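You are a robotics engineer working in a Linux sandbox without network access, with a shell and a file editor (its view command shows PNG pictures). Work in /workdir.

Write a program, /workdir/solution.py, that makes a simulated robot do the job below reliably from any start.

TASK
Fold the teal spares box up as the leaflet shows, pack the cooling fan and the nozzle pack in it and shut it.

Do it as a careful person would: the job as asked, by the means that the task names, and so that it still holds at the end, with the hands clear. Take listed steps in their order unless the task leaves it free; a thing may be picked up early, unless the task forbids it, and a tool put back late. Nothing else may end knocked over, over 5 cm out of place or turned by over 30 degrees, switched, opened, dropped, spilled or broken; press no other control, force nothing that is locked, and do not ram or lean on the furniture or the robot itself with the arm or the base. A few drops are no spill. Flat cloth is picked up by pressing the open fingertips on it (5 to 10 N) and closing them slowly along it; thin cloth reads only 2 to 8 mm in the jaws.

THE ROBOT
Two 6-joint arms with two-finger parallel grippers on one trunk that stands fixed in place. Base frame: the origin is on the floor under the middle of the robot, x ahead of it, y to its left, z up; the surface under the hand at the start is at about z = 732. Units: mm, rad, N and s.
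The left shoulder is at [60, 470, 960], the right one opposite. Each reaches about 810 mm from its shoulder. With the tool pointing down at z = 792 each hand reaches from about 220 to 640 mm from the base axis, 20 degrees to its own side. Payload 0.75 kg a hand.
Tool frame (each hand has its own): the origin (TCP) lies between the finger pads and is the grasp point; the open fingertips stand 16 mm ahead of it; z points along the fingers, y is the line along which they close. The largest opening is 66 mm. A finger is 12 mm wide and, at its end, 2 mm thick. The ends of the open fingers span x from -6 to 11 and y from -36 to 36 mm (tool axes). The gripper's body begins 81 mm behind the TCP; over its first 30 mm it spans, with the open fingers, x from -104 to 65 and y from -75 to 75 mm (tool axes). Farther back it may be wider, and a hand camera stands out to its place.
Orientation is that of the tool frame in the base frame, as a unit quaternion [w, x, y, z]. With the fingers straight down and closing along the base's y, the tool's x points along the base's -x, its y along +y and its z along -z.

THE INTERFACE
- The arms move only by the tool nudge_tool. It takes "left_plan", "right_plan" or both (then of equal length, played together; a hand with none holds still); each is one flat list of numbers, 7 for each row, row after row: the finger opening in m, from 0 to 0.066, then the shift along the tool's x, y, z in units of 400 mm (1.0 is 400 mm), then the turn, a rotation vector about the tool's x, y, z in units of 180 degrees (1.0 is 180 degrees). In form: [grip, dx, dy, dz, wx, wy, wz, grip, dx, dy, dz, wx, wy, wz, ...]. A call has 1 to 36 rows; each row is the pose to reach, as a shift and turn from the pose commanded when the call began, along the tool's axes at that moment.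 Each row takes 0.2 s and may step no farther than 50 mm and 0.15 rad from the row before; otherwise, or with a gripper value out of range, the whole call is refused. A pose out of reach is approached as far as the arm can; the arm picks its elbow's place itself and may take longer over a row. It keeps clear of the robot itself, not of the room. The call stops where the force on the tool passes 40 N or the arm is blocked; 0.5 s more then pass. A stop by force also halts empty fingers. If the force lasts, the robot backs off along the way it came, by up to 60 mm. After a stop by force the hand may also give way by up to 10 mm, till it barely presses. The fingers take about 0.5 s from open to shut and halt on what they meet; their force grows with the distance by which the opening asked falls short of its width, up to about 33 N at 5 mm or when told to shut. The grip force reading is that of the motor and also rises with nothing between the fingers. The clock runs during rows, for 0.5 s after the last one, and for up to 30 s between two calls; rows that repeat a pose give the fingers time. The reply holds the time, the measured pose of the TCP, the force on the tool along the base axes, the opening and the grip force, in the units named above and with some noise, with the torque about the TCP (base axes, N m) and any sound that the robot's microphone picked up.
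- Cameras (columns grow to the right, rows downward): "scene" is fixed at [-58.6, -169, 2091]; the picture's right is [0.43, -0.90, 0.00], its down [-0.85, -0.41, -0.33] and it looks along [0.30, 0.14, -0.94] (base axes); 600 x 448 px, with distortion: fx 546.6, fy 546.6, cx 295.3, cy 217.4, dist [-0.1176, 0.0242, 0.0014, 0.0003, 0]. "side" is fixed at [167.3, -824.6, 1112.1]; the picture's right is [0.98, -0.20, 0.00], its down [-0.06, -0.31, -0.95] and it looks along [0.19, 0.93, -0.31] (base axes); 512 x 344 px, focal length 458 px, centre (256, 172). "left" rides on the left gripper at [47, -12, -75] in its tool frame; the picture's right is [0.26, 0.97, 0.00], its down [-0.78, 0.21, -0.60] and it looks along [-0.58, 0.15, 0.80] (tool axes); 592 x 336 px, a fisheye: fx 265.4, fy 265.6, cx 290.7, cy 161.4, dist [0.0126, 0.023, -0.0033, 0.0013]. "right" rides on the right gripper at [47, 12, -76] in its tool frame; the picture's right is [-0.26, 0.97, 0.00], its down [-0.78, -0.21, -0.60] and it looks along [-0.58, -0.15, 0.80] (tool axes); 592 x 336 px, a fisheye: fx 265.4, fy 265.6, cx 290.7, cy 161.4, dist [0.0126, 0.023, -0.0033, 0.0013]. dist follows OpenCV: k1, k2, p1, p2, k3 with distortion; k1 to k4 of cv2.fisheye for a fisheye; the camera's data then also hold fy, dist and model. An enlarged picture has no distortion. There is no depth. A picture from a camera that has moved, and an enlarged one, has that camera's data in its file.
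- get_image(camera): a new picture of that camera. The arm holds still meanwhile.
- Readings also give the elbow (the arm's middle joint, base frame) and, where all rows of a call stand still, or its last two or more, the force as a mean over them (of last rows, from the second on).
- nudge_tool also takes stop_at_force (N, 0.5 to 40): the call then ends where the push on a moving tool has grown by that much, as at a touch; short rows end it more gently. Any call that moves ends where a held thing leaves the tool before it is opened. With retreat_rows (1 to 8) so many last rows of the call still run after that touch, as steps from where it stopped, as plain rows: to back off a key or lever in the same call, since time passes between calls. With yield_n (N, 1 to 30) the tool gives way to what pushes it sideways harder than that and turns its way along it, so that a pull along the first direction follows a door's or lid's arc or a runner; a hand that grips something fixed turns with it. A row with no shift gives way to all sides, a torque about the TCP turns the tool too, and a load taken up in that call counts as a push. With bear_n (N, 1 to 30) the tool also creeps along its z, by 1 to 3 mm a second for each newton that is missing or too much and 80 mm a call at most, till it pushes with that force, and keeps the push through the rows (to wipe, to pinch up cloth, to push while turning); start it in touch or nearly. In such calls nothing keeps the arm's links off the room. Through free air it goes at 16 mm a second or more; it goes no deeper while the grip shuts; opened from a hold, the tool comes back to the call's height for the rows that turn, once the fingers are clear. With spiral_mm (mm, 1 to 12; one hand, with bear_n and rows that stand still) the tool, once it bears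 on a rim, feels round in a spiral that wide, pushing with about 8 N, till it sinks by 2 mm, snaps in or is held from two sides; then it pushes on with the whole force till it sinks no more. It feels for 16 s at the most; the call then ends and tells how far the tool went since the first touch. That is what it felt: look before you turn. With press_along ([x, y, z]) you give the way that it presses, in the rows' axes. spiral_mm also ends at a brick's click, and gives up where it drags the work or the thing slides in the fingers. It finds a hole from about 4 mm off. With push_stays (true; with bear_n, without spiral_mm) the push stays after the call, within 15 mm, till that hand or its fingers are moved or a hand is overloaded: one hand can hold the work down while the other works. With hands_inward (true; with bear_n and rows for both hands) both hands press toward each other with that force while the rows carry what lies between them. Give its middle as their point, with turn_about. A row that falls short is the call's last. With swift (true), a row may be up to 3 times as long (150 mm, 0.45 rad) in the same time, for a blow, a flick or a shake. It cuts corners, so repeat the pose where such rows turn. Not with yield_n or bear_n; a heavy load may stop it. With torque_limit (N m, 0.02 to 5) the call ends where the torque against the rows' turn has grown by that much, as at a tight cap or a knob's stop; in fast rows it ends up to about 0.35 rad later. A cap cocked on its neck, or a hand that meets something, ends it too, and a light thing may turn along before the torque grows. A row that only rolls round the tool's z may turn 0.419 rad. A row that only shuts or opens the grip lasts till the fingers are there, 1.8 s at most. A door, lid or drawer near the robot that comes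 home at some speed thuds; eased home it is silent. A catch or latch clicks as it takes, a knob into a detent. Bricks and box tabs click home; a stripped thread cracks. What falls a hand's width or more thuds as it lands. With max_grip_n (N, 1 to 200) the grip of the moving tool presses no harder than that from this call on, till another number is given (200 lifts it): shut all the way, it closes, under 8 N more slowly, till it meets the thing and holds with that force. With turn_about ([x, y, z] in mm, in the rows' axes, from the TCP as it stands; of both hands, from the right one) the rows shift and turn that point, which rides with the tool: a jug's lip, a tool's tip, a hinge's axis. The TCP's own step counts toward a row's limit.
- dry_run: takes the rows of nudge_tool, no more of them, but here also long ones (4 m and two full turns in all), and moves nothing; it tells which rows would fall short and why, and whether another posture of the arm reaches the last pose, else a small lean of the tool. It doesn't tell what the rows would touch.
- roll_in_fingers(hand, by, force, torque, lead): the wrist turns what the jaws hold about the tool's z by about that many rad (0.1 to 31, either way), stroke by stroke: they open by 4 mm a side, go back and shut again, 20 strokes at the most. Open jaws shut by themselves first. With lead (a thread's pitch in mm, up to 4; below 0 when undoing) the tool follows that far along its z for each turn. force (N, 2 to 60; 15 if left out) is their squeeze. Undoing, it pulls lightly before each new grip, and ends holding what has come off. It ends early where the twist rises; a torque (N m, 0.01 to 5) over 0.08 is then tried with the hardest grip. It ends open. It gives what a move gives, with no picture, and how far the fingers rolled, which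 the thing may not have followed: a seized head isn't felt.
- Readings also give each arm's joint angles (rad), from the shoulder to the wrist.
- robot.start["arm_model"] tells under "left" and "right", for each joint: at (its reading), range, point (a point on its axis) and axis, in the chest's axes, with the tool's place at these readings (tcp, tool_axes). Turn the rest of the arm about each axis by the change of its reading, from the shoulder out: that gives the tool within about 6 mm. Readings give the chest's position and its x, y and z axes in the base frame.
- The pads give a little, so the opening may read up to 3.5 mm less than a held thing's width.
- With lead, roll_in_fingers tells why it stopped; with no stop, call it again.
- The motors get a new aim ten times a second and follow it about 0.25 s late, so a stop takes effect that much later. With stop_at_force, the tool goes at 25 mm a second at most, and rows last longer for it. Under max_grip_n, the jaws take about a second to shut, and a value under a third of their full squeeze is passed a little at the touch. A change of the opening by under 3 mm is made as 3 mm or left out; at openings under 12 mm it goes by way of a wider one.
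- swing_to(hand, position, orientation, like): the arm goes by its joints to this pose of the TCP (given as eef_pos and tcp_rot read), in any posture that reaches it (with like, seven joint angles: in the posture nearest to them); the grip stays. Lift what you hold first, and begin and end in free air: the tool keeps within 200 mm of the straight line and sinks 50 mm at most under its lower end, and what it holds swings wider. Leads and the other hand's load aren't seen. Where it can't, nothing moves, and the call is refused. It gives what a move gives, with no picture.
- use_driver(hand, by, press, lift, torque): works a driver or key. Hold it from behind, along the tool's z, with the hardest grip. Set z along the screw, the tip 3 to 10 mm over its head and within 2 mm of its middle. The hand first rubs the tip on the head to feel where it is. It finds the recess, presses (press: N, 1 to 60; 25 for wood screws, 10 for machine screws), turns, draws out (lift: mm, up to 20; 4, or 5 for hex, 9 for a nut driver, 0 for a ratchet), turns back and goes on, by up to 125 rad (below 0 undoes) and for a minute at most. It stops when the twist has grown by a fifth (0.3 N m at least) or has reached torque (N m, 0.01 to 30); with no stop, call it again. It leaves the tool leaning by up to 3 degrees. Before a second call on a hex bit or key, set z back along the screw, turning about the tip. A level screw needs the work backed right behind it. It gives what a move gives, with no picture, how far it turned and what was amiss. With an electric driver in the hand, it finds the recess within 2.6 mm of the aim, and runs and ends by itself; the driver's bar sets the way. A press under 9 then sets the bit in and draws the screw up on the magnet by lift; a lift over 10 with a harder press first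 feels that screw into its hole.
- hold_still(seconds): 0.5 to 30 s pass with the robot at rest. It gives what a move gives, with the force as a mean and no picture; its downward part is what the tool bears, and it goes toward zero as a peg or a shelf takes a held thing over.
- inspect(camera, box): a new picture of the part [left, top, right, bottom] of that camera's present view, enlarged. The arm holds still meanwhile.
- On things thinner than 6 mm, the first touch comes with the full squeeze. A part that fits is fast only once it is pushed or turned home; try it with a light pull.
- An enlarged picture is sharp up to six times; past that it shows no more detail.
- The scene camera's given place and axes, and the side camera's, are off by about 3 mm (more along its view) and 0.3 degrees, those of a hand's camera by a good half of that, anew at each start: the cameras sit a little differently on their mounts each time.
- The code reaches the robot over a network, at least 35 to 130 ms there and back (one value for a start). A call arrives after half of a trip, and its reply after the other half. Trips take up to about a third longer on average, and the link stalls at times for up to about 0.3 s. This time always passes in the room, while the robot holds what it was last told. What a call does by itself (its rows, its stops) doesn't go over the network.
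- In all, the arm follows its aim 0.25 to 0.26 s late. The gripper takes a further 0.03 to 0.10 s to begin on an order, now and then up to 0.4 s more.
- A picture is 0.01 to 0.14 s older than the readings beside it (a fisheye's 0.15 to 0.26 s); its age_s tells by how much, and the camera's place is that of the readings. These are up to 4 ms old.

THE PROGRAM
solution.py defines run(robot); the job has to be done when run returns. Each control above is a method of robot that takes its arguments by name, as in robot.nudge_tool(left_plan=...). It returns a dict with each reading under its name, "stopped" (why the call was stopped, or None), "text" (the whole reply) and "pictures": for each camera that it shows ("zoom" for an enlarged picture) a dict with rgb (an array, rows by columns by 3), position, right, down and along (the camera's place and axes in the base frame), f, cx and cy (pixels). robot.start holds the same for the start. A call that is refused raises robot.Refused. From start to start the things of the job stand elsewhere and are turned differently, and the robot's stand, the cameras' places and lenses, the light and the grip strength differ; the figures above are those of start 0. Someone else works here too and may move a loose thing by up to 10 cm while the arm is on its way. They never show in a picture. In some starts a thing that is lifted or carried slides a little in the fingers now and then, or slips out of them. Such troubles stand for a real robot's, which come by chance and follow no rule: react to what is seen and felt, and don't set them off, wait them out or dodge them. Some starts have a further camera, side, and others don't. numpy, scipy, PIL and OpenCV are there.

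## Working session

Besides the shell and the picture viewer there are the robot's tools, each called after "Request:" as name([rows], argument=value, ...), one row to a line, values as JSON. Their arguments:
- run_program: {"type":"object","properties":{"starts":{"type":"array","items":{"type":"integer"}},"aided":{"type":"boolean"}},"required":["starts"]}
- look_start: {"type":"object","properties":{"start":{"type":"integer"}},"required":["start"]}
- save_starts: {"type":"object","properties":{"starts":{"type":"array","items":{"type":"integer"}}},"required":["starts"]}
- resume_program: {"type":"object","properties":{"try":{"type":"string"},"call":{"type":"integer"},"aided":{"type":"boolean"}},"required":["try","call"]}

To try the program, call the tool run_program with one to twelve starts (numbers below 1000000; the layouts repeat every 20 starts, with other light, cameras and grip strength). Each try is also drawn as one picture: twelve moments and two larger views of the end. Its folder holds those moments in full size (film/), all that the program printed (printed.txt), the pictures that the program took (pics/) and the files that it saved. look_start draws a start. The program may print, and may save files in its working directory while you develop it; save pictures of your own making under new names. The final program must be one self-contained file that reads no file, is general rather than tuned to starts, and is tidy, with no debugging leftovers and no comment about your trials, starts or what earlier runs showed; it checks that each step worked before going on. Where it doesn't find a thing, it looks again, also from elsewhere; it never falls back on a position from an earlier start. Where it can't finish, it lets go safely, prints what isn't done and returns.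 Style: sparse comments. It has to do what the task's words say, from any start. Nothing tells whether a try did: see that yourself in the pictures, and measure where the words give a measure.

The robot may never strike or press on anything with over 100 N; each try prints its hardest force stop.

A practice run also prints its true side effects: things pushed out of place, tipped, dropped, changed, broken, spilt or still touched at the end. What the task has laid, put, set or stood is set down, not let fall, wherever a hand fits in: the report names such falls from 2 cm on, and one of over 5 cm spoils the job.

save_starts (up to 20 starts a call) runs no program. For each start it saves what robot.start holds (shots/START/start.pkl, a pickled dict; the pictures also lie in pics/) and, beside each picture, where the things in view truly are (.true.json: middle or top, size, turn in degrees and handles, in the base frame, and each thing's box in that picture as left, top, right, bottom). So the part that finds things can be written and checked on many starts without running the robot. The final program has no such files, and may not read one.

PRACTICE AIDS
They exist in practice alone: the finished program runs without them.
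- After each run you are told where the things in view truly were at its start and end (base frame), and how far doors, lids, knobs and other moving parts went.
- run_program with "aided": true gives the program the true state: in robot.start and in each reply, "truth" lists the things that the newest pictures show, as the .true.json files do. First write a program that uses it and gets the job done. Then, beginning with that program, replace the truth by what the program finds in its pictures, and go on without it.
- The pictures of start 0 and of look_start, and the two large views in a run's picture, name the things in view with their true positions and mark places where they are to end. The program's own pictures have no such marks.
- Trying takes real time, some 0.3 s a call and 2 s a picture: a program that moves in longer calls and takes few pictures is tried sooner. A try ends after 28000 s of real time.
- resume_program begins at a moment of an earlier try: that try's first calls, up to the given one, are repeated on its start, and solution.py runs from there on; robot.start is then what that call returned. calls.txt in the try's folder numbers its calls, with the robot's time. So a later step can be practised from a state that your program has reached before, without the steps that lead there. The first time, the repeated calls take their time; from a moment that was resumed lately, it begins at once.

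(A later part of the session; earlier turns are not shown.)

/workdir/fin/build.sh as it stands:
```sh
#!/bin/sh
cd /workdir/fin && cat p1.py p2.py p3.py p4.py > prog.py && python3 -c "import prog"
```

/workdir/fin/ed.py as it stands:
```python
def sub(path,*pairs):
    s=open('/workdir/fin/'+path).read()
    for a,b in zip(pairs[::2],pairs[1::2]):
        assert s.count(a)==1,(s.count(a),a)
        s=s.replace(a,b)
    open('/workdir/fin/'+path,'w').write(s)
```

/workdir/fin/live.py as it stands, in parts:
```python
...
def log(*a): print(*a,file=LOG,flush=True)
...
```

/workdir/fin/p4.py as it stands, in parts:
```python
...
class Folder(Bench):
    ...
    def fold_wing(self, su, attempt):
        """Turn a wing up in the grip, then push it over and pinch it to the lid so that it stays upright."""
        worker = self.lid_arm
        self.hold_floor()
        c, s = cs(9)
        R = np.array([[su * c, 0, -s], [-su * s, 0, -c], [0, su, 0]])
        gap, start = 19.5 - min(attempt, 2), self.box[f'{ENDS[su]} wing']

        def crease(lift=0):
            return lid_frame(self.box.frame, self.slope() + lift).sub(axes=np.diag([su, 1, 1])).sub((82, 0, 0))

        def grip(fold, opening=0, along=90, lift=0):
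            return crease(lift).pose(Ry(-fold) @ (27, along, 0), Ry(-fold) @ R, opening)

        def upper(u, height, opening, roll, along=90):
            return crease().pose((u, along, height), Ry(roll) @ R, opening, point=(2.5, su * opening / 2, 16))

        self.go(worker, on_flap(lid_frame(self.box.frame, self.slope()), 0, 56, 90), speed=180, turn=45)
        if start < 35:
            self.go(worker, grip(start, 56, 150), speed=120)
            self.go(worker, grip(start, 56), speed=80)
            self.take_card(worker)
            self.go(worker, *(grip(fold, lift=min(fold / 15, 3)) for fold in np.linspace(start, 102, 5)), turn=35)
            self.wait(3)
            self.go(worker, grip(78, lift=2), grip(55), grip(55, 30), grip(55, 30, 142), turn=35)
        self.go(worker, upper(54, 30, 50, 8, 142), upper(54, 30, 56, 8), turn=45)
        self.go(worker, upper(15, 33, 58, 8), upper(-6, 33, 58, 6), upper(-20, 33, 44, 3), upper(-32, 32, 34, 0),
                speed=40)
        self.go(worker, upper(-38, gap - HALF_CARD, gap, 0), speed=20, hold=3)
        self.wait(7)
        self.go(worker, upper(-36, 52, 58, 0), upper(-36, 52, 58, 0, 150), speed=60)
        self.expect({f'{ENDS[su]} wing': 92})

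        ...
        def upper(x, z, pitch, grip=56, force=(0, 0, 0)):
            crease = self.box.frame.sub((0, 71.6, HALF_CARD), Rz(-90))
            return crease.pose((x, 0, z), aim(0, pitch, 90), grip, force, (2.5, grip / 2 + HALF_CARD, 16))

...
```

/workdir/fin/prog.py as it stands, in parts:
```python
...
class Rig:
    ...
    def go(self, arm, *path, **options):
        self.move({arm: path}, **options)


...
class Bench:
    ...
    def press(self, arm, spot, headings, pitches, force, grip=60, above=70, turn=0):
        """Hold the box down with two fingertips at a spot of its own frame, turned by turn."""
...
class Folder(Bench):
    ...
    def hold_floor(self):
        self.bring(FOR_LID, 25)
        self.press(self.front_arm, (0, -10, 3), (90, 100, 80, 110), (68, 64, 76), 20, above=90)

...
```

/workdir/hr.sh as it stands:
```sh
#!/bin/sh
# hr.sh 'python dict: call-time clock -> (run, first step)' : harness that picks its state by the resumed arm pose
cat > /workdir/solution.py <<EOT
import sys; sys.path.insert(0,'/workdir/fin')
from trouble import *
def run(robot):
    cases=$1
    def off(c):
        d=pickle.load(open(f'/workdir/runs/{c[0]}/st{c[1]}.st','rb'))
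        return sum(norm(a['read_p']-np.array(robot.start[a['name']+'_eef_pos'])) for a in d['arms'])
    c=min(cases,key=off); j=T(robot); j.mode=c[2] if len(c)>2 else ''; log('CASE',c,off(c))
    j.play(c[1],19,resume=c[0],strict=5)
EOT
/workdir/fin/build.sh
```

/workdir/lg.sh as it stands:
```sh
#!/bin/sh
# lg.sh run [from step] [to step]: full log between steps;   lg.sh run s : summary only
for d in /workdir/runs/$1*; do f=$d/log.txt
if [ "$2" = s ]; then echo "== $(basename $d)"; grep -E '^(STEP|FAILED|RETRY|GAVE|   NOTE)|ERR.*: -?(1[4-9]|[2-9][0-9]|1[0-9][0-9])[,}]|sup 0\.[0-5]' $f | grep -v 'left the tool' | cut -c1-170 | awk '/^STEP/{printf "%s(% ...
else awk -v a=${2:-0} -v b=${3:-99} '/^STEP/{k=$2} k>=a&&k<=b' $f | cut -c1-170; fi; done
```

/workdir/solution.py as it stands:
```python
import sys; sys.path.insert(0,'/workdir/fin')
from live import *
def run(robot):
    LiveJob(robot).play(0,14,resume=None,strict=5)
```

```bash
cd /workdir; ./lg.sh 084_start233 11 12 | cut -c1-150 | sed -n '11,24p'; ./lg.sh 084_start230 12 13 | cut -c1-150 | grep -v 'clear:' | sed -n '4,45p'
```

```text
   266 raise_back:1247 [411.1  -6.7 184. ] 1 lid=1 flap=2 F e[2,-2,0] f[-2,0,13] w8 B* e[1,2,-2] f[-2,-1,1] w2
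   267 raise_back:1248 [411.1  -6.8 184. ]  bw=41 F e[2,-2,0] f[-1,-1,13] w8 B* e[0,1,-1] f[0,0,-4] w56
   268 clear:778 [411.1 -10.  184.1]   F* e[-1,1,-1] f[-1,0,-2] w24 B e[-1,1,0] f[-1,-1,-3] w56
LOOK 271 carry_out:1545/take_stock:841 [407.7  -7.8 184.2] sup 0.93 moved 3.8 cpu 1.4 {'bw': 40} ERR [-3.5  2.1 -0. ] {'wt': 5, 'iw': -4}
STEP 12 fold the near wing call 271 real 634
   272 press:927 [411.2 -10.  184.2]   F* e[2,-1,0] f[4,-5,0] w60
LOOK 273 press:928/confirm:918 [407.5  -7.7 184.2] sup 0.91 moved 0.3 cpu 0.1 {} ERR [-3.7  2.3  0. ] {'wt': 5, 'iw': -4}
   274 press:929 [411.1  -9.5 184.1]   F* e[0,-3,1] f[-6,11,18] w59
LOOK 275 hold_floor:1254/press:932 [407.4  -7.3 184.2] sup 0.92 moved 0.5 cpu 0.2 {} ERR [-3.7  2.2  0. ] {'wt': 5, 'iw': -4}
   276 fold_wing:1277 [410.7  -8.9 184. ]   F e[1,-4,1] f[-5,8,19] w59 B* e[0,2,-1] f[5,-1,0] w56
   277 fold_wing:1279 [410.5  -8.7 184.2]   F e[1,-4,0] f[-4,8,18] w59 B* e[1,-1,2] f[-4,0,-3] w56
   278 fold_wing:1280 [410.4  -8.5 184.2]   F e[1,-5,0] f[-5,8,18] w59 B* e[4,2,-2] f[2,2,2] w56
   279 take_card:935 [410.4  -8.4 184.2]  bw=38 F e[1,-5,0] f[-3,6,18] w59 B* e[3,1,-2] f[5,1,2] w2
   280 fold_wing:1282 [410.4  -8.1 184.1]  lid=6 nw=99 F e[1,-5,0] f[-3,6,20] w59 B* e[-2,-1,0] f[2,-2,0] w2
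   290 press:929 [408.5  -7.7 184.5]   F* e[1,-5,0] f[-5,7,18] w60
LOOK 291 hold_floor:1254/press:932 [407.8  -7.8 184.7] sup 0.92 moved 0.8 cpu 0.1 {} ERR [-0.7 -0.1  0.1] {'wt': 3, 'iw': -3}
   292 fold_wing:1277 [408.3  -7.2 184.5]   F e[1,-6,-1] f[-4,7,18] w60 B* e[2,0,-3] f[4,-1,0] w56
   293 fold_wing:1279 [408.1  -6.9 184.6]   F e[2,-5,1] f[-5,6,18] w60 B* e[1,-1,1] f[-4,0,-1] w56
   294 fold_wing:1280 [408.   -6.8 184.6]   F e[2,-5,1] f[-4,6,18] w60 B* e[3,-2,-4] f[3,2,2] w56
   295 take_card:935 [408.   -6.8 184.6]   F e[2,-6,0] f[-5,8,18] w60 B* e[0,-2,1] f[-2,-4,-1] w2
   296 fold_wing:1282 [407.5  -6.7 184.4]  lid=3 nw=100 F e[2,-6,0] f[-3,4,18] w60 B* e[1,0,-1] f[3,1,-1] w2
   298 fold_wing:1284 [407.4  -6.5 184.4]  nw=56 F e[2,-6,0] f[-3,5,19] w60 B* e[-2,1,0] f[-4,-2,-2] w30
   299 fold_wing:1285 [407.3  -6.3 184.4]  lid=-1 F e[2,-6,0] f[-3,5,19] w60 B* e[0,1,-4] f[2,2,2] w56
   300 fold_wing:1286 [408.8  -5.4 185.6]  nw=133 F e[1,-8,0] f[-1,1,19] w60 B* e[5,1,-5] f[10,4,3] w34
   NOTE 301 carry_out:1542/fold_wing:1288 ['stopped in row 4 (right hand): the held thing left the tool; the commanded pose is now the measured one']
   302 fold_wing:1288 [409.8  -5.1 186.4]  flap=-3 nw=155 F e[0,-8,1] f[2,-3,19] w60 B* e[4,1,-5] f[7,5,5] w18
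   304 fold_wing:1290 [410.3  -5.1 186.6]  flap=0 nw=92 F e[0,-8,0] f[1,-5,21] w60 B* e[0,-2,-1] f[-4,-1,-2] w58
LOOK 309 carry_out:1545/take_stock:841 [409.9  -6.9 186.5] sup 0.92 moved 10.6 cpu 0.7 {'nw': 92} ERR [-0.7 -0.6  0.1] {'wt': 3, 'iw': -3}
STEP 13 fold the far wing call 309 real 728
   310 press:927 [410.6  -6.3 186.4]   F* e[2,2,2] f[4,-5,0] w60
LOOK 311 press:928/confirm:918 [409.8  -6.7 186.6] sup 0.92 moved 0.4 cpu 0.1 {} ERR [-0.8 -0.4  0.2] {'wt': 3, 'iw': -3}
   312 press:929 [410.9  -6.3 186.3]   F* e[1,-4,0] f[-4,10,17] w60
LOOK 313 hold_floor:1254/press:932 [410.   -6.7 186.5] sup 0.92 moved 0.4 cpu 0.1 {} ERR [-0.8 -0.4  0.2] {'wt': 3, 'iw': -3}
   314 fold_wing:1277 [410.4  -5.7 186.2]   F e[2,-5,0] f[-4,9,17] w60 B* e[3,0,-4] f[5,0,1] w58
   315 fold_wing:1279 [410.3  -5.5 186.2]   F e[2,-5,-1] f[-3,7,17] w60 B* e[1,1,-2] f[7,0,1] w58
   316 fold_wing:1280 [410.2  -5.2 186.2]   F e[2,-5,-1] f[-3,8,18] w60 B* e[1,1,0] f[7,1,2] w58
   317 take_card:935 [410.1  -5.1 186.2]   F e[2,-6,-1] f[-3,6,18] w60 B* e[0,-1,-1] f[7,1,2] w2
   318 fold_wing:1282 [409.9  -4.9 186.1]  lid=2 fw=101 F e[2,-6,0] f[-3,6,18] w60 B* e[1,-1,0] f[-6,-1,-1] w2
   320 fold_wing:1284 [409.5  -4.5 185.8]  bw=39 fw=56 F e[3,-6,0] f[-2,5,18] w60 B* e[2,-1,1] f[-5,-2,-1] w30
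   321 fold_wing:1285 [409.4  -4.3 185.9]  lid=0 F e[3,-6,0] f[-1,5,18] w60 B* e[2,1,2] f[8,1,2] w56
   322 fold_wing:1286 [409.4  -4.1 185.9]   F e[3,-7,-1] f[-1,5,17] w60 B* e[0,0,-1] f[-7,-1,-2] w34
   323 fold_wing:1288 [409.4  -4.  185.9]   F e[3,-7,0] f[-1,5,19] w60 B* e[1,0,-1] f[-6,0,-2] w20
   325 fold_wing:1290 [409.2  -3.7 185.7]  bw=42 F e[3,-7,0] f[-2,4,18] w60 B* e[-1,-1,0] f[-5,0,-2] w58
LOOK 330 carry_out:1545/take_stock:841 [409.3  -5.1 186.1] sup 0.93 moved 3.3 cpu 0.6 {'fw': 56} ERR [-0.6 -0.8  0.1] {'wt': 4, 'iw': -3}
RETRY 13 1
   331 press:927 [409.8  -4.3 186. ]   F* e[-2,1,1] f[4,-5,0] w60
LOOK 332 press:928/confirm:918 [409.2  -4.9 186.1] sup 0.92 moved 0.3 cpu 0.2 {} ERR [-0.6 -0.6  0.1] {'wt': 4, 'iw': -3}
   333 press:929 [409.7  -4.2 185.9]   F* e[2,-4,0] f[-2,6,17] w60
LOOK 334 hold_floor:1254/press:932 [409.1  -4.6 186.1] sup 0.92 moved 0.4 cpu 0.1 {} ERR [-0.6 -0.4  0.2] {'wt': 4, 'iw': -3}
   335 fold_wing:1277 [409.4  -3.7 185.9]   F e[1,-4,0] f[-3,5,18] w60 B* e[3,2,-4] f[6,-1,0] w55
   336 fold_wing:1285 [409.3  -3.6 185.8]   F e[2,-5,0] f[-2,5,18] w60 B* e[0,3,0] f[7,1,1] w56
   337 fold_wing:1286 [408.3  -3.7 185. ]  fw=135 F e[3,-5,0] f[-1,3,19] w60 B* e[-2,3,1] f[-8,0,0] w34
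   NOTE 338 carry_out:1542/fold_wing:1288 ['stopped in row 4 (right hand): the held thing left the tool; the commanded pose is now the measured one']
   339 fold_wing:1288 [408.2  -3.8 185. ]  fw=158 F e[3,-5,0] f[5,-5,26] w60 B* e[-3,3,1] f[-7,-1,-1] w18
   341 fold_wing:1290 [408.5  -4.4 185. ]  fw=94 F e[2,-4,0] f[4,-4,25] w60 B* e[1,2,-2] f[-5,-1,-2] w58
LOOK 346 carry_out:1545/take_stock:841 [408.6  -5.8 185.2] sup 0.93 moved 4.9 cpu 0.6 {'fw': 93} ERR [-0.7 -0.6  0.1] {'wt': 4, 'iw': -3}
```

```bash
cd /workdir/fin; python - <<'EOF'
from ed import sub
sub('p4.py',
"""        self.go(worker, upper(54, 30, 50, 8, 142), upper(54, 30, 56, 8), turn=45)
        self.go(worker, upper(15, 33, 58, 8), upper(-6, 33, 58, 6), upper(-20, 33, 44, 3), upper(-32, 32, 34, 0),
                speed=40)
        self.go(worker, upper(-38, gap - HALF_CARD, gap, 0), speed=20, hold=3)
""",
"""        self.go(worker, upper(54, 24, 50, 8, 142), upper(54, 24, 56, 8), turn=45)
        self.go(worker, upper(15, 25, 58, 8), upper(-6, 31, 58, 6), upper(-20 - lag, 32, 44, 3),
                upper(-32 - lag, 32, 34, 0), speed=40)
        self.go(worker, upper(-38 - lag, gap - HALF_CARD, gap, 0), speed=20, hold=3)
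""",
"""        gap, start = 19.5 - min(attempt, 2), self.box[f'{ENDS[su]} wing']
""",
"""        gap, lag, start = 19.5 - min(attempt, 2), 3 + 3 * su, self.box[f'{ENDS[su]} wing']
""")
EOF
cd ..; ./lg.sh 064_start209 s; ./hr.sh "[('084_start233',12),('084_start230',12),('064_start209',12)]"; sed -i 's/j.play(c\[1\],19/j.play(c[1],13/' solution.py
cat > wl.sh <<'EOF'
#!/bin/sh
for d in /workdir/runs/$1*; do echo "== $(basename $d)"; awk '/^STEP/{k=$2} k>=12&&k<=13' $d/log.txt | grep -E 'fold_wing|RETRY|FAILED|take_stock' | grep -v NOTE | grep -E '=|RETRY|FAILED|LOOK' | sed -E 's/F e\[[^ ]* f[^ ]* w[0-9]+ //' | cut -c1-120; done
EOF
chmod +x wl.sh
```

```text
== 064_start209
0(36) 1(39) 2(56) 3(98) 4(118) 5(143) 6(158) 7(173) 8(188) 9(210) 
   NOTE 234 lock_front:1179/press_tabs_home:1135 ['heard: click, click']
10(242) 11(259) 12(275) 
RETRY 12 1
13(312) 14(333) 15(348) 16(364) 17(380) 18(385) 19(406) 20(end) 
```

Request:
resume_program(try="084_start233", call=271, aided=true)

```text
start 233: the program ran to its end; ended at 689 s after 58 calls; force stops 0; side effects: none; picture: runs/085_start233/film.png
truly, at the start (base frame, mm): teal spares box middle [449.0, 37.0, 733.0], turned 164.0 degrees; cooling fan middle [482.0, 395.0, 742.0], turned 17.0 degrees; teal spares box inside top [449.0, 36.0, 735.0], turned 164.0 degrees; nozzle pack middle [574.0, -229.0, 741.0], turned -13.0 degrees; teal spares box right front ear middle [368.0, 162.0, 733.0], turned to -0.0 degrees (shut 90.0, open 0.0); stepper driver middle [545.0, -565.0, 752.0], turned 0.0 degrees; teal spares box inner wall middle [493.0, 189.0, 733.0], turned to -0.0 degrees (shut 90.0, open 0.0); teal spares box wall top middle [485.0, 160.0, 733.0], turned to -0.0 degrees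 (shut 90.0, open 0.0); teal spares box front wall middle [476.0, 132.0, 733.0], turned to -0.0 degrees (shut 90.0, open 0.0); stepper driver middle [490.0, -455.0, 752.0], turned -90.0 degrees; relay middle [597.0, -540.0, 755.0], turned 0.0 degrees; processor module middle [545.0, -475.0, 750.0], turned -90.0 degrees; teal spares box right side middle [340.0, 69.0, 733.0], turned to -0.0 degrees (shut 90.0, open 0.0); teal spares box left front ear middle [585.0, 100.0, 733.0], turned to -0.0 degrees (shut 90.0, open 0.0); memory card middle [597.0, -470.0, 750.0], turned -90.0 degrees; teal spares box right back ear middle [313.0, -25.0, 733.0], turned to 0.0 degrees (shut 90.0, open 0.0)
truly, at the end (base frame, mm): teal spares box middle [402.0, -10.0, 733.0], turned 177.0 degrees; cooling fan middle [482.0, 395.0, 742.0], turned 17.0 degrees; teal spares box inside top [402.0, -11.0, 735.0], turned 177.0 degrees; nozzle pack middle [580.0, -298.0, 741.0], turned 0.0 degrees; teal spares box right lid wing middle [312.0, -160.0, 826.0], turned to 90.1 degrees (shut 90.0, open 0.0); teal spares box lid flap middle [390.0, -243.0, 864.0], turned to 0.2 degrees (shut 90.0, open 0.0); teal spares box lid middle [394.0, -174.0, 809.0], turned to -0.5 degrees (shut 90.0, open 0.0); teal spares box right back ear middle [341.0, -72.0, 760.0], turned to 94.7 degrees (shut 90.0, open 0.0); teal spares box right front ear middle [348.0, 62.0, 760.0], turned to 89.6 degrees (shut 90.0, open 0.0); teal spares box right side middle [315.0, -5.0, 760.0], turned to 89.3 degrees (shut 90.0, open 0.0); teal spares box back wall middle [397.0, -102.0, 750.0], turned to 39.2 degrees (shut 90.0, open 0.0); teal spares box wall top middle [405.0, 59.0, 787.0], turned to 84.8 degrees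 (shut 90.0, open 0.0); teal spares box front wall middle [406.0, 62.0, 760.0], turned to 89.5 degrees (shut 90.0, open 0.0); teal spares box inner wall middle [405.0, 55.0, 761.0], turned to 94.4 degrees (shut 90.0, open 0.0); teal spares box left lid wing middle [475.0, -168.0, 826.0], turned to 92.0 degrees (shut 90.0, open 0.0)
truly, parts that move: teal spares box right front ear turns from 90 (shut) to 0 (open) degrees: -0 at the start, -10.6 to 161 on the way, 89.6 at the end; teal spares box inner wall turns from 90 (shut) to 0 (open) degrees: -0 at the start, -0 to 114.8 on the way, 94.4 at the end; teal spares box wall top turns from 90 (shut) to 0 (open) degrees: -0 at the start, -0 to 86.6 on the way, 84.8 at the end; teal spares box front wall turns from 90 (shut) to 0 (open) degrees: -0 at the start, -0.1 to 91.2 on the way, 89.5 at the end; teal spares box right side turns from 90 (shut) to 0 (open) degrees: -0 at the start, -0.1 to 139.8 on the way, 89.3 at the end; teal spares box left front ear turns from 90 (shut) to 0 (open) degrees: -0 at the start, -8.6 to 163.5 on the way, 89.6 at the end; teal spares box right back ear turns from 90 (shut) to 0 (open) degrees: 0 at the start, -10.6 to 161.2 on the way, 94.7 at the end; teal spares box right lid wing turns from 90 (shut) to 0 (open) degrees: 0 at the start, -0.3 to 154.2 on the way, 90.1 at the end
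Could not fold the far wing: the far wing is at 71 degrees.
done up to 13 real 264
```

Request:
resume_program(try="084_start230", call=287, aided=true)

```text
start 230: the program ran to its end; ended at 697 s after 43 calls; force stops 0; side effects: none; picture: runs/086_start230/film.png
truly, at the start (base frame, mm): teal spares box middle [396.0, 102.0, 733.0], turned -172.0 degrees; cooling fan middle [367.0, 375.0, 742.0], turned -71.0 degrees; teal spares box inside top [396.0, 101.0, 735.0], turned -172.0 degrees; nozzle pack middle [433.0, -303.0, 741.0], turned 179.0 degrees; teal spares box front wall middle [382.0, 200.0, 733.0], turned to -0.0 degrees (shut 90.0, open 0.0); teal spares box wall top middle [378.0, 229.0, 733.0], turned to -0.0 degrees (shut 90.0, open 0.0); teal spares box inner wall middle [374.0, 258.0, 733.0], turned to -0.0 degrees (shut 90.0, open 0.0); teal spares box right front ear middle [270.0, 183.0, 733.0], turned to -0.0 degrees (shut 90.0, open 0.0); teal spares box right lid wing middle [323.0, -105.0, 733.0], turned to 0.0 degrees (shut 90.0, open 0.0); teal spares box lid middle [424.0, -87.0, 733.0], turned to -0.0 degrees (shut 90.0, open 0.0); teal spares box left front ear middle [494.0, 215.0, 733.0], turned to -0.0 degrees (shut 90.0, open 0.0); teal spares box right back ear middle [298.0, -11.0, 733.0], turned to 0.0 degrees (shut 90.0, open 0.0); teal spares box right side middle [284.0, 86.0, 733.0], turned to -0.0 degrees (shut 90.0, open 0.0); teal spares box back wall middle [410.0, 5.0, 733.0], turned to -0.0 degrees (shut 90.0, open 0.0); teal spares box lid flap middle [436.0, -175.0, 733.0], turned to 0.0 degrees (shut 90.0, open 0.0); teal spares box left side middle [508.0, 118.0, 733.0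], turned to -0.0 degrees (shut 90.0, open 0.0)
truly, at the end (base frame, mm): teal spares box middle [410.0, -7.0, 733.0], turned -175.0 degrees; cooling fan middle [367.0, 375.0, 742.0], turned -71.0 degrees; teal spares box inside top [410.0, -9.0, 735.0], turned -175.0 degrees; nozzle pack middle [607.0, -266.0, 741.0], turned 180.0 degrees; teal spares box right lid wing middle [344.0, -168.0, 826.0], turned to 94.8 degrees (shut 90.0, open 0.0); teal spares box lid flap middle [432.0, -239.0, 864.0], turned to -0.8 degrees (shut 90.0, open 0.0); teal spares box right back ear middle [358.0, -78.0, 760.0], turned to 94.8 degrees (shut 90.0, open 0.0); teal spares box right front ear middle [346.0, 56.0, 760.0], turned to 89.6 degrees (shut 90.0, open 0.0); teal spares box right side middle [323.0, -15.0, 760.0], turned to 89.3 degrees (shut 90.0, open 0.0); teal spares box lid middle [425.0, -171.0, 809.0], turned to -0.6 degrees (shut 90.0, open 0.0); teal spares box wall top middle [403.0, 61.0, 787.0], turned to 86.5 degrees (shut 90.0, open 0.0); teal spares box front wall middle [403.0, 65.0, 760.0], turned to 89.5 degrees (shut 90.0, open 0.0); teal spares box inner wall middle [403.0, 57.0, 761.0], turned to 92.7 degrees (shut 90.0, open 0.0); teal spares box back wall middle [418.0, -99.0, 750.0], turned to 39.5 degrees (shut 90.0, open 0.0)
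truly, parts that move: teal spares box front wall turns from 90 (shut) to 0 (open) degrees: -0 at the start, -0.1 to 91.3 on the way, 89.5 at the end; teal spares box wall top turns from 90 (shut) to 0 (open) degrees: -0 at the start, -0 to 88.2 on the way, 86.5 at the end; teal spares box inner wall turns from 90 (shut) to 0 (open) degrees: -0 at the start, -0 to 116.7 on the way, 92.7 at the end; teal spares box right front ear turns from 90 (shut) to 0 (open) degrees: -0 at the start, -13.4 to 162.9 on the way, 89.6 at the end; teal spares box right lid wing turns from 90 (shut) to 0 (open) degrees: 0 at the start, 0 to 159.8 on the way, 94.8 at the end; teal spares box lid turns from 90 (shut) to 0 (open) degrees: -0 at the start, -2 to 12.1 on the way, -0.6 at the end; teal spares box left front ear turns from 90 (shut) to 0 (open) degrees: -0 at the start, -8.9 to 162.3 on the way, 89.6 at the end; teal spares box right back ear turns from 90 (shut) to 0 (open) degrees: 0 at the start, -13.4 to 161.3 on the way, 94.8 at the end
done up to 13 real 167
```

```bash
cd /workdir; ./wl.sh 085; ./wl.sh 086
```

```text
== 085_start233
   280 fold_wing:1282 [410.1  -8.4 184. ]  lid=6 nw=100 B* e[-1,-1,-1] f[1,-2,0] w2
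   282 fold_wing:1284 [409.9  -8.3 184. ]  nw=56 B* e[0,0,0] f[-4,-2,-2] w30
   283 fold_wing:1285 [409.8  -8.3 183.9]  lid=0 B* e[2,0,-4] f[3,2,2] w57
   284 fold_wing:1286 [412.3  -6.4 185.7]  lid=-3 flap=-2 nw=136 B* e[5,1,-5] f[11,6,5] w32
   286 fold_wing:1288 [413.1  -6.2 186.3]  nw=154 B* e[4,1,-4] f[8,4,4] w20
   288 fold_wing:1290 [413.8  -6.4 186.5]  flap=0 nw=90 B* e[0,0,-1] f[-4,-1,-3] w57
LOOK 293 carry_out:1545/take_stock:841 [410.1  -5.8 186.4] sup 0.87 moved 13.1 cpu 0.9 {'nw': 91} ERR [-3.4  2.1  0. ] {
   302 fold_wing:1282 [412.1  -5.5 186.3]  fw=102 B* e[-1,0,-2] f[-7,-3,-2] w2
   304 fold_wing:1284 [411.5  -5.5 185.8]  bw=38 fw=57 B* e[1,-1,-1] f[-7,-2,-3] w30
   305 fold_wing:1285 [411.4  -5.3 185.9]  lid=0 B* e[0,1,1] f[6,1,1] w54
   306 fold_wing:1286 [404.2 -10.4 179.2]  bw=47 fw=102 B* e[-9,9,3] f[-13,3,0] w34
   307 fold_wing:1288 [403.8 -10.4 179. ]  fw=121 B* e[-6,5,3] f[-10,1,-1] w20
   309 fold_wing:1290 [403.5 -10.5 178.6]  bw=42 fw=71 B* e[-1,0,-1] f[-6,-1,-3] w58
LOOK 314 carry_out:1545/take_stock:841 [400.9  -8.3 178.7] sup 0.93 moved 43.4 cpu 0.9 {'fw': 71} ERR [-3.7  2.2 -0.1] {
RETRY 13 1
   321 fold_wing:1286 [401.7  -9.1 177.3]  fw=136 B* e[-2,1,0] f[-7,-1,-3] w34
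   322 fold_wing:1288 [401.5  -9.1 177.2]  fw=157 B* e[-3,2,0] f[-7,-1,-3] w18
   324 fold_wing:1290 [401.   -8.6 176.9]  bw=39 fw=92 B* e[0,1,-1] f[-5,-2,-1] w58
LOOK 329 carry_out:1545/take_stock:841 [398.2  -7.4 177.1] sup 0.92 moved 10.1 cpu 0.9 {'fw': 92} ERR [-3.7  2.2  0. ] {
== 086_start230
   296 fold_wing:1282 [407.6  -6.6 184.3]  lid=4 nw=101 B* e[2,0,-2] f[4,0,2] w2
   298 fold_wing:1284 [407.6  -6.2 184.3]  nw=57 B* e[-1,2,1] f[-4,-1,-2] w30
   299 fold_wing:1285 [407.5  -5.9 184.3]  lid=-1 B* e[0,1,-4] f[3,2,2] w56
   300 fold_wing:1286 [408.9  -5.1 185.4]  flap=0 nw=136 B* e[6,0,-5] f[8,4,1] w34
   301 fold_wing:1288 [409.1  -5.  185.6]  nw=160 B* e[6,-1,-4] f[8,1,2] w18
   303 fold_wing:1290 [409.5  -4.9 186. ]  nw=95 B* e[0,1,1] f[-5,-1,-2] w58
LOOK 308 carry_out:1545/take_stock:841 [409.1  -6.7 186. ] sup 0.93 moved 7.8 cpu 0.7 {'nw': 95} ERR [-0.5 -0.7  0.1] {'
   317 fold_wing:1282 [409.1  -4.8 185.6]  lid=1 fw=100 B* e[0,0,2] f[-6,-1,-1] w2
   319 fold_wing:1284 [409.1  -4.7 185.6]  bw=39 fw=56 B* e[-1,3,-3] f[-6,-1,-2] w30
   321 fold_wing:1286 [408.4  -5.1 185.2]  lid=-1 fw=135 B* e[-2,2,1] f[-8,0,-2] w34
   323 fold_wing:1288 [408.4  -5.1 185.1]  fw=156 B* e[-3,2,1] f[-4,-1,0] w20
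   325 fold_wing:1290 [408.3  -5.4 185. ]  fw=92 B* e[1,0,-1] f[-5,-1,-2] w58
LOOK 330 carry_out:1545/take_stock:841 [409.   -7.6 185.5] sup 0.93 moved 2.8 cpu 0.6 {'fw': 92} ERR [-0.6 -0.6  0.1] {'
```

```bash
cd /workdir/fin; python - <<'EOF'
from ed import sub
sub('p4.py',
"""        self.go(worker, upper(54, 24, 50, 8, 142), upper(54, 24, 56, 8), turn=45)
        self.go(worker, upper(15, 25, 58, 8), upper(-6, 31, 58, 6), upper(-20 - lag, 32, 44, 3),
""",
"""        self.go(worker, upper(54, 26, 50, 8, 142), upper(54, 26, 56, 8), turn=45)
        self.go(worker, upper(24, 27, 58, 8), upper(8, 32, 58, 7), upper(-6, 33, 58, 6), upper(-20 - lag, 33, 44, 3),
""",
"""self.press(self.front_arm, (0, -10, 3), (90, 100, 80, 110), (68, 64, 76), 20, above=90)""",
"""self.press(self.front_arm, (0, 30, 3), (90, 100, 80, 110), (68, 64, 76), 26, above=90)""")
EOF
cd ..; ./hr.sh "[('084_start233',12),('084_start230',12),('064_start209',12)]"; sed -i 's/j.play(c\[1\],19/j.play(c[1],14/' solution.py; awk 'length>120' fin/prog.py
```

```text
(no output)
```

Request:
resume_program(try="084_start233", call=271, aided=true)

```text
start 233: the program ran to its end; ended at 694 s after 58 calls; force stops 0; side effects: none; picture: runs/087_start233/film.png
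truly, at the start (base frame, mm): teal spares box middle [449.0, 37.0, 733.0], turned 164.0 degrees; cooling fan middle [482.0, 395.0, 742.0], turned 17.0 degrees; teal spares box inside top [449.0, 36.0, 735.0], turned 164.0 degrees; nozzle pack middle [574.0, -229.0, 741.0], turned -13.0 degrees; teal spares box right front ear middle [368.0, 162.0, 733.0], turned to -0.0 degrees (shut 90.0, open 0.0); stepper driver middle [545.0, -565.0, 752.0], turned 0.0 degrees; teal spares box inner wall middle [493.0, 189.0, 733.0], turned to -0.0 degrees (shut 90.0, open 0.0); teal spares box wall top middle [485.0, 160.0, 733.0], turned to -0.0 degrees (shut 90.0, open 0.0); teal spares box front wall middle [476.0, 132.0, 733.0], turned to -0.0 degrees (shut 90.0, open 0.0); stepper driver middle [490.0, -455.0, 752.0], turned -90.0 degrees; relay middle [597.0, -540.0, 755.0], turned 0.0 degrees; processor module middle [545.0, -475.0, 750.0], turned -90.0 degrees; teal spares box right side middle [340.0, 69.0, 733.0], turned to -0.0 degrees (shut 90.0, open 0.0); teal spares box left front ear middle [585.0, 100.0, 733.0], turned to -0.0 degrees (shut 90.0, open 0.0); memory card middle [597.0, -470.0, 750.0], turned -90.0 degrees; teal spares box right back ear middle [313.0, -25.0, 733.0], turned to 0.0 degrees (shut 90.0, open 0.0)
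truly, at the end (base frame, mm): teal spares box middle [407.0, 1.0, 733.0], turned -176.0 degrees; cooling fan middle [482.0, 395.0, 742.0], turned 17.0 degrees; teal spares box inside top [407.0, -1.0, 735.0], turned -176.0 degrees; nozzle pack middle [580.0, -298.0, 741.0], turned 0.0 degrees; teal spares box right lid wing middle [338.0, -172.0, 813.0], turned to 92.5 degrees (shut 90.0, open 0.0); teal spares box lid flap middle [424.0, -234.0, 849.0], turned to 51.7 degrees (shut 90.0, open 0.0); teal spares box right front ear middle [345.0, 65.0, 760.0], turned to 89.6 degrees (shut 90.0, open 0.0); teal spares box right back ear middle [354.0, -69.0, 760.0], turned to 94.7 degrees (shut 90.0, open 0.0); teal spares box right side middle [321.0, -6.0, 760.0], turned to 89.3 degrees (shut 90.0, open 0.0); teal spares box lid middle [420.0, -173.0, 794.0], turned to -1.3 degrees (shut 90.0, open 0.0); teal spares box wall top middle [402.0, 69.0, 787.0], turned to 84.8 degrees (shut 90.0, open 0.0); teal spares box front wall middle [402.0, 72.0, 760.0], turned to 89.5 degrees (shut 90.0, open 0.0); teal spares box inner wall middle [402.0, 65.0, 761.0], turned to 94.4 degrees (shut 90.0, open 0.0); teal spares box back wall middle [414.0, -93.0, 747.0], turned to 31.3 degrees (shut 90.0, open 0.0)
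truly, parts that move: teal spares box right front ear turns from 90 (shut) to 0 (open) degrees: -0 at the start, -0 to 89.6 on the way, 89.6 at the end; teal spares box inner wall turns from 90 (shut) to 0 (open) degrees: -0 at the start, -0 to 94.4 on the way, 94.4 at the end; teal spares box wall top turns from 90 (shut) to 0 (open) degrees: -0 at the start, -0 to 85 on the way, 84.8 at the end; teal spares box front wall turns from 90 (shut) to 0 (open) degrees: -0 at the start, -0 to 89.5 on the way, 89.5 at the end; teal spares box right side turns from 90 (shut) to 0 (open) degrees: -0 at the start, -0 to 89.5 on the way, 89.3 at the end; teal spares box left front ear turns from 90 (shut) to 0 (open) degrees: -0 at the start, -0 to -0 on the way, -0 at the end; teal spares box right back ear turns from 90 (shut) to 0 (open) degrees: 0 at the start, 0 to 94.8 on the way, 94.7 at the end; teal spares box right lid wing turns from 90 (shut) to 0 (open) degrees: 0.1 at the start, -0.5 to 157.6 on the way, 92.5 at the end
done up to 14 real 251
```

```bash
cd /workdir; ./wl.sh 087; grep -E 'press:9[0-9]+ ' runs/087*/log.txt | grep -v LOOK | cut -c1-100
```

```text
== 087_start233
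   280 fold_wing:1282 [409.9  -7.3 184. ]  bw=38 lid=6 nw=100 B* e[-1,0,0] f[4,0,2] w2
   282 fold_wing:1284 [409.8  -7.  184. ]  lid=0 nw=56 B* e[-1,1,0] f[-4,-2,-2] w30
   284 fold_wing:1286 [409.6  -6.6 184.3]  nw=138 B* e[2,0,-4] f[6,2,4] w34
   286 fold_wing:1288 [410.7  -5.6 185.1]  flap=-1 nw=157 B* e[3,0,-4] f[7,5,5] w20
   288 fold_wing:1290 [411.4  -5.6 185.2]  flap=0 nw=93 B* e[1,0,-2] f[-4,-1,-3] w58
LOOK 293 carry_out:1545/take_stock:841 [408.5  -5.7 185.2] sup 0.91 moved 6.0 cpu 1.5 {'nw': 93} ERR [-3.3  2.1 -0. ] {'
   302 fold_wing:1282 [409.2  -3.5 184.9]  bw=37 lid=3 fw=101 B* e[-1,0,0] f[-6,-2,-2] w2
   304 fold_wing:1284 [408.8  -3.3 184.7]  lid=0 fw=57 B* e[0,-1,-1] f[-7,-1,-2] w30
   306 fold_wing:1286 [408.3  -3.  184.5]  fw=135 B* e[-3,2,-1] f[-9,0,-2] w35
   307 fold_wing:1288 [408.2  -3.1 184.4]  fw=159 B* e[-3,2,1] f[-8,-2,-2] w18
   309 fold_wing:1290 [408.   -3.  184.2]  fw=95 B* e[0,0,-1] f[-6,-1,-2] w58
LOOK 314 carry_out:1545/take_stock:841 [404.6  -0.8 184.2] sup 0.94 moved 6.8 cpu 1.5 {'fw': 95} ERR [-3.6  2.1 -0. ] {'
   272 press:927 [411.1 -10.  184.2]   F* e[1,-3,1] f[4,-6,0] w61
   274 press:929 [411.   -9.3 184.2]   F* e[1,-4,0] f[-5,10,22] w60
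   294 press:927 [411.8  -7.7 185.1]   F* e[0,-2,0] f[5,-5,0] w61
   296 press:929 [410.4  -5.2 185. ]   F* e[3,-4,-1] f[-8,13,21] w61
   315 press:927 [408.3  -3.  184.3]   F* e[-3,-1,1] f[4,-6,0] w61
   317 press:929 [407.4  -1.4 184.2]   F* e[2,-5,-1] f[-3,8,21] w60
```

```bash
cd /workdir; cat solution.py | head -40; ls; diff <(cat fin/prog.py) tmp/solution_083.py
```

```text
import sys; sys.path.insert(0,'/workdir/fin')
from trouble import *
def run(robot):
    cases=[('084_start233',12),('084_start230',12),('064_start209',12)]
    def off(c):
        d=pickle.load(open(f'/workdir/runs/{c[0]}/st{c[1]}.st','rb'))
        return sum(norm(a['read_p']-np.array(robot.start[a['name']+'_eef_pos'])) for a in d['arms'])
    c=min(cases,key=off); j=T(robot); j.mode=c[2] if len(c)>2 else ''; log('CASE',c,off(c))
    j.play(c[1],14,resume=c[0],strict=5)
fin
h.sh
hr.sh
lg.sh
mont.py
pics
runs
shots
solution.py
src
start0
tmp
v
wl.sh
1254c1254
<         self.press(self.front_arm, (0, 30, 3), (90, 100, 80, 110), (68, 64, 76), 26, above=90)
---
>         self.press(self.front_arm, (0, -10, 3), (90, 100, 80, 110), (68, 64, 76), 20, above=90)
1266c1266
<         gap, lag, start = 19.5 - min(attempt, 2), 3 + 3 * su, self.box[f'{ENDS[su]} wing']
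---
>         gap, start = 19.5 - min(attempt, 2), self.box[f'{ENDS[su]} wing']
1285,1288c1285,1288
<         self.go(worker, upper(54, 26, 50, 8, 142), upper(54, 26, 56, 8), turn=45)
<         self.go(worker, upper(24, 27, 58, 8), upper(8, 32, 58, 7), upper(-6, 33, 58, 6), upper(-20 - lag, 33, 44, 3),
<                 upper(-32 - lag, 32, 34, 0), speed=40)
<         self.go(worker, upper(-38 - lag, gap - HALF_CARD, gap, 0), speed=20, hold=3)
---
>         self.go(worker, upper(54, 30, 50, 8, 142), upper(54, 30, 56, 8), turn=45)
>         self.go(worker, upper(15, 33, 58, 8), upper(-6, 33, 58, 6), upper(-20, 33, 44, 3), upper(-32, 32, 34, 0),
>                 speed=40)
>         self.go(worker, upper(-38, gap - HALF_CARD, gap, 0), speed=20, hold=3)
```

Request:
resume_program(try="084_start230", call=287, aided=true)

```text
start 230: the program ran to its end; ended at 742 s after 58 calls; force stops 0; side effects: none; picture: runs/088_start230/film.png
truly, at the start (base frame, mm): teal spares box middle [396.0, 102.0, 733.0], turned -172.0 degrees; cooling fan middle [367.0, 375.0, 742.0], turned -71.0 degrees; teal spares box inside top [396.0, 101.0, 735.0], turned -172.0 degrees; nozzle pack middle [433.0, -303.0, 741.0], turned 179.0 degrees; teal spares box front wall middle [382.0, 200.0, 733.0], turned to -0.0 degrees (shut 90.0, open 0.0); teal spares box wall top middle [378.0, 229.0, 733.0], turned to -0.0 degrees (shut 90.0, open 0.0); teal spares box inner wall middle [374.0, 258.0, 733.0], turned to -0.0 degrees (shut 90.0, open 0.0); teal spares box right front ear middle [270.0, 183.0, 733.0], turned to -0.0 degrees (shut 90.0, open 0.0); teal spares box right lid wing middle [323.0, -105.0, 733.0], turned to 0.0 degrees (shut 90.0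, open 0.0); teal spares box lid middle [424.0, -87.0, 733.0], turned to -0.0 degrees (shut 90.0, open 0.0); teal spares box left front ear middle [494.0, 215.0, 733.0], turned to -0.0 degrees (shut 90.0, open 0.0); teal spares box right back ear middle [298.0, -11.0, 733.0], turned to 0.0 degrees (shut 90.0, open 0.0); teal spares box right side middle [284.0, 86.0, 733.0], turned to -0.0 degrees (shut 90.0, open 0.0); teal spares box back wall middle [410.0, 5.0, 733.0], turned to -0.0 degrees (shut 90.0, open 0.0); teal spares box lid flap middle [436.0, -175.0, 733.0], turned to 0.0 degrees (shut 90.0, open 0.0); teal spares box left side middle [508.0, 118.0, 733.0], turned to -0.0 degrees (shut 90.0, open 0.0)
truly, at the end (base frame, mm): teal spares box middle [409.0, -2.0, 733.0], turned -176.0 degrees; cooling fan middle [367.0, 375.0, 742.0], turned -71.0 degrees; teal spares box inside top [409.0, -4.0, 735.0], turned -176.0 degrees; nozzle pack middle [607.0, -266.0, 741.0], turned 180.0 degrees; teal spares box right lid wing middle [341.0, -172.0, 816.0], turned to 94.5 degrees (shut 90.0, open 0.0); teal spares box lid flap middle [427.0, -233.0, 855.0], turned to 50.1 degrees (shut 90.0, open 0.0); teal spares box right back ear middle [357.0, -72.0, 760.0], turned to 94.8 degrees (shut 90.0, open 0.0); teal spares box right side middle [322.0, -9.0, 760.0], turned to 89.2 degrees (shut 90.0, open 0.0); teal spares box lid middle [422.0, -174.0, 798.0], turned to -0.3 degrees (shut 90.0, open 0.0); teal spares box wall top middle [404.0, 66.0, 787.0], turned to 86.4 degrees (shut 90.0, open 0.0); teal spares box front wall middle [404.0, 69.0, 760.0], turned to 89.5 degrees (shut 90.0, open 0.0); teal spares box inner wall middle [404.0, 62.0, 761.0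], turned to 92.8 degrees (shut 90.0, open 0.0); teal spares box back wall middle [416.0, -96.0, 748.0], turned to 32.7 degrees (shut 90.0, open 0.0)
truly, parts that move: teal spares box front wall turns from 90 (shut) to 0 (open) degrees: -0 at the start, -0 to 89.5 on the way, 89.5 at the end; teal spares box wall top turns from 90 (shut) to 0 (open) degrees: -0 at the start, -0 to 86.6 on the way, 86.4 at the end; teal spares box inner wall turns from 90 (shut) to 0 (open) degrees: -0 at the start, -0 to 92.8 on the way, 92.8 at the end; teal spares box right front ear turns from 90 (shut) to 0 (open) degrees: -0 at the start, -0 to -0 on the way, -0 at the end; teal spares box right lid wing turns from 90 (shut) to 0 (open) degrees: 0 at the start, -0.2 to 160.5 on the way, 94.5 at the end; teal spares box lid turns from 90 (shut) to 0 (open) degrees: -0 at the start, -2.2 to 5.6 on the way, -0.3 at the end; teal spares box left front ear turns from 90 (shut) to 0 (open) degrees: -0 at the start, -0 to -0 on the way, -0 at the end; teal spares box right back ear turns from 90 (shut) to 0 (open) degrees: 0 at the start, 0 to 94.9 on the way, 94.8 at the end
done up to 14 real 262
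```

```bash
cd /workdir; ./wl.sh 088_start230 | cut -c1-220
```

```text
== 088_start230
   296 fold_wing:1282 [406.5  -3.7 184.3]  bw=39 lid=6 nw=101 B* e[1,0,-2] f[7,2,2] w2
   298 fold_wing:1284 [406.5  -2.9 184.3]  bw=42 lid=-1 nw=57 B* e[-2,0,1] f[-4,-2,-2] w30
   300 fold_wing:1286 [406.5  -2.6 184.3]  bw=39 nw=137 B* e[5,0,-5] f[7,2,3] w34
   302 fold_wing:1288 [407.6  -2.2 185.2]  bw=41 lid=-2 flap=-4 nw=159 B* e[3,0,-3] f[6,5,4] w19
   304 fold_wing:1290 [408.7  -2.7 185.4]  flap=0 nw=95 B* e[0,0,0] f[-4,-1,-1] w58
LOOK 309 carry_out:1545/take_stock:841 [408.6  -5.2 185.3] sup 0.92 moved 4.7 cpu 0.9 {'nw': 95} ERR [-0.7 -0.6  0.2] {'
   318 fold_wing:1282 [408.8  -3.5 184.9]  lid=1 fw=101 B* e[1,-1,-1] f[-5,-3,-3] w2
   320 fold_wing:1284 [408.5  -3.4 184.7]  bw=39 fw=56 B* e[0,3,-1] f[-5,0,-1] w30
   322 fold_wing:1286 [408.   -3.1 184.6]  lid=-1 fw=135 B* e[-1,1,0] f[-7,0,0] w34
   323 fold_wing:1288 [408.   -3.2 184.5]  bw=40 fw=159 B* e[-2,1,1] f[-8,-2,-4] w18
   325 fold_wing:1290 [407.6  -3.  184.3]  fw=94 B* e[-1,0,0] f[-6,-1,-2] w58
LOOK 330 carry_out:1545/take_stock:841 [408.4  -4.6 184.6] sup 0.94 moved 3.7 cpu 0.7 {'fw': 94} ERR [-0.6 -0.6  0.1] {'
```

Request:
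resume_program(try="064_start209", call=275, aided=true)

```text
start 209: the program ran to its end; ended at 723 s after 59 calls; force stops 0; side effects: none; picture: runs/089_start209/film.png
truly, at the start (base frame, mm): teal spares box middle [472.0, 101.0, 733.0], turned 141.0 degrees; cooling fan middle [464.0, 339.0, 742.0], turned 86.0 degrees; teal spares box inside top [471.0, 100.0, 735.0], turned 141.0 degrees; nozzle pack middle [543.0, -302.0, 741.0], turned -29.0 degrees; teal spares box lid flap middle [296.0, -116.0, 733.0], turned to 0.0 degrees (shut 90.0, open 0.0); teal spares box lid middle [352.0, -47.0, 733.0], turned to -0.0 degrees (shut 90.0, open 0.0); teal spares box right lid wing middle [270.0, 14.0, 733.0], turned to 0.0 degrees (shut 90.0, open 0.0); teal spares box right front ear middle [445.0, 248.0, 733.0], turned to -0.0 degrees (shut 90.0, open 0.0); teal spares box left lid wing middle [429.0, -114.0, 733.0], turned to 0.0 degrees (shut 90.0, open 0.0); teal spares box back wall middle [410.0, 25.0, 733.0], turned to -0.0 degrees (shut 90.0, open 0.0); teal spares box right side middle [384.0, 172.0, 733.0], turned to -0.0 degrees (shut 90.0, open 0.0); teal spares box right back ear middle [323.0, 96.0, 733.0], turned to 0.0 degrees (shut 90.0, open 0.0); teal spares box front wall middle [533.0, 178.0, 733.0], turned to -0.0 degrees (shut 90.0, open 0.0); teal spares box left back ear middle [499.0, -45.0, 733.0], turned to 0.0 degrees (shut 90.0, open 0.0); teal spares box wall top middle [552.0, 201.0, 733.0], turned to -0.0 degrees (shut 90.0, open 0.0); teal spares box inner wall middle [571.0, 224.0, 733.0], turned to -0.0 degrees (shut 90.0, open 0.0)
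truly, at the end (base frame, mm): teal spares box middle [404.0, 0.0, 733.0], turned -176.0 degrees; cooling fan middle [464.0, 339.0, 742.0], turned 86.0 degrees; teal spares box inside top [404.0, -1.0, 735.0], turned -176.0 degrees; nozzle pack middle [566.0, -303.0, 741.0], turned 1.0 degrees; teal spares box right lid wing middle [336.0, -171.0, 815.0], turned to 94.0 degrees (shut 90.0, open 0.0); teal spares box lid flap middle [421.0, -230.0, 853.0], turned to 55.3 degrees (shut 90.0, open 0.0); teal spares box right front ear middle [341.0, 64.0, 760.0], turned to 89.6 degrees (shut 90.0, open 0.0); teal spares box right back ear middle [351.0, -69.0, 760.0], turned to 94.7 degrees (shut 90.0, open 0.0); teal spares box right side middle [317.0, -6.0, 760.0], turned to 89.1 degrees (shut 90.0, open 0.0); teal spares box lid middle [417.0, -172.0, 796.0], turned to 0.2 degrees (shut 90.0, open 0.0); teal spares box wall top middle [399.0, 69.0, 787.0], turned to 87.1 degrees (shut 90.0, open 0.0); teal spares box front wall middle [399.0, 72.0, 760.0], turned to 89.5 degrees (shut 90.0, open 0.0); teal spares box inner wall middle [399.0, 65.0, 761.0], turned to 92.1 degrees (shut 90.0, open 0.0); teal spares box back wall middle [411.0, -94.0, 747.0], turned to 31.6 degrees (shut 90.0, open 0.0)
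truly, parts that move: teal spares box lid flap turns from 90 (shut) to 0 (open) degrees: 0 at the start, -9.6 to 95.9 on the way, 55.3 at the end; teal spares box lid turns from 90 (shut) to 0 (open) degrees: -0 at the start, -1.7 to 11.8 on the way, 0.2 at the end; teal spares box right lid wing turns from 90 (shut) to 0 (open) degrees: 0 at the start, -0.3 to 158.7 on the way, 94 at the end; teal spares box right front ear turns from 90 (shut) to 0 (open) degrees: -0 at the start, -14.8 to 162.5 on the way, 89.6 at the end; teal spares box left lid wing turns from 90 (shut) to 0 (open) degrees: 0 at the start, 0 to 157.4 on the way, 92.2 at the end; teal spares box back wall turns from 90 (shut) to 0 (open) degrees: -0 at the start, -1.1 to 90.5 on the way, 31.6 at the end; teal spares box right side turns from 90 (shut) to 0 (open) degrees: -0 at the start, -1.3 to 141.8 on the way, 89.1 at the end; teal spares box right back ear turns from 90 (shut) to 0 (open) degrees: 0 at the start, -14.8 to 161 on the way, 94.7 at the end
done up to 14 real 248
```

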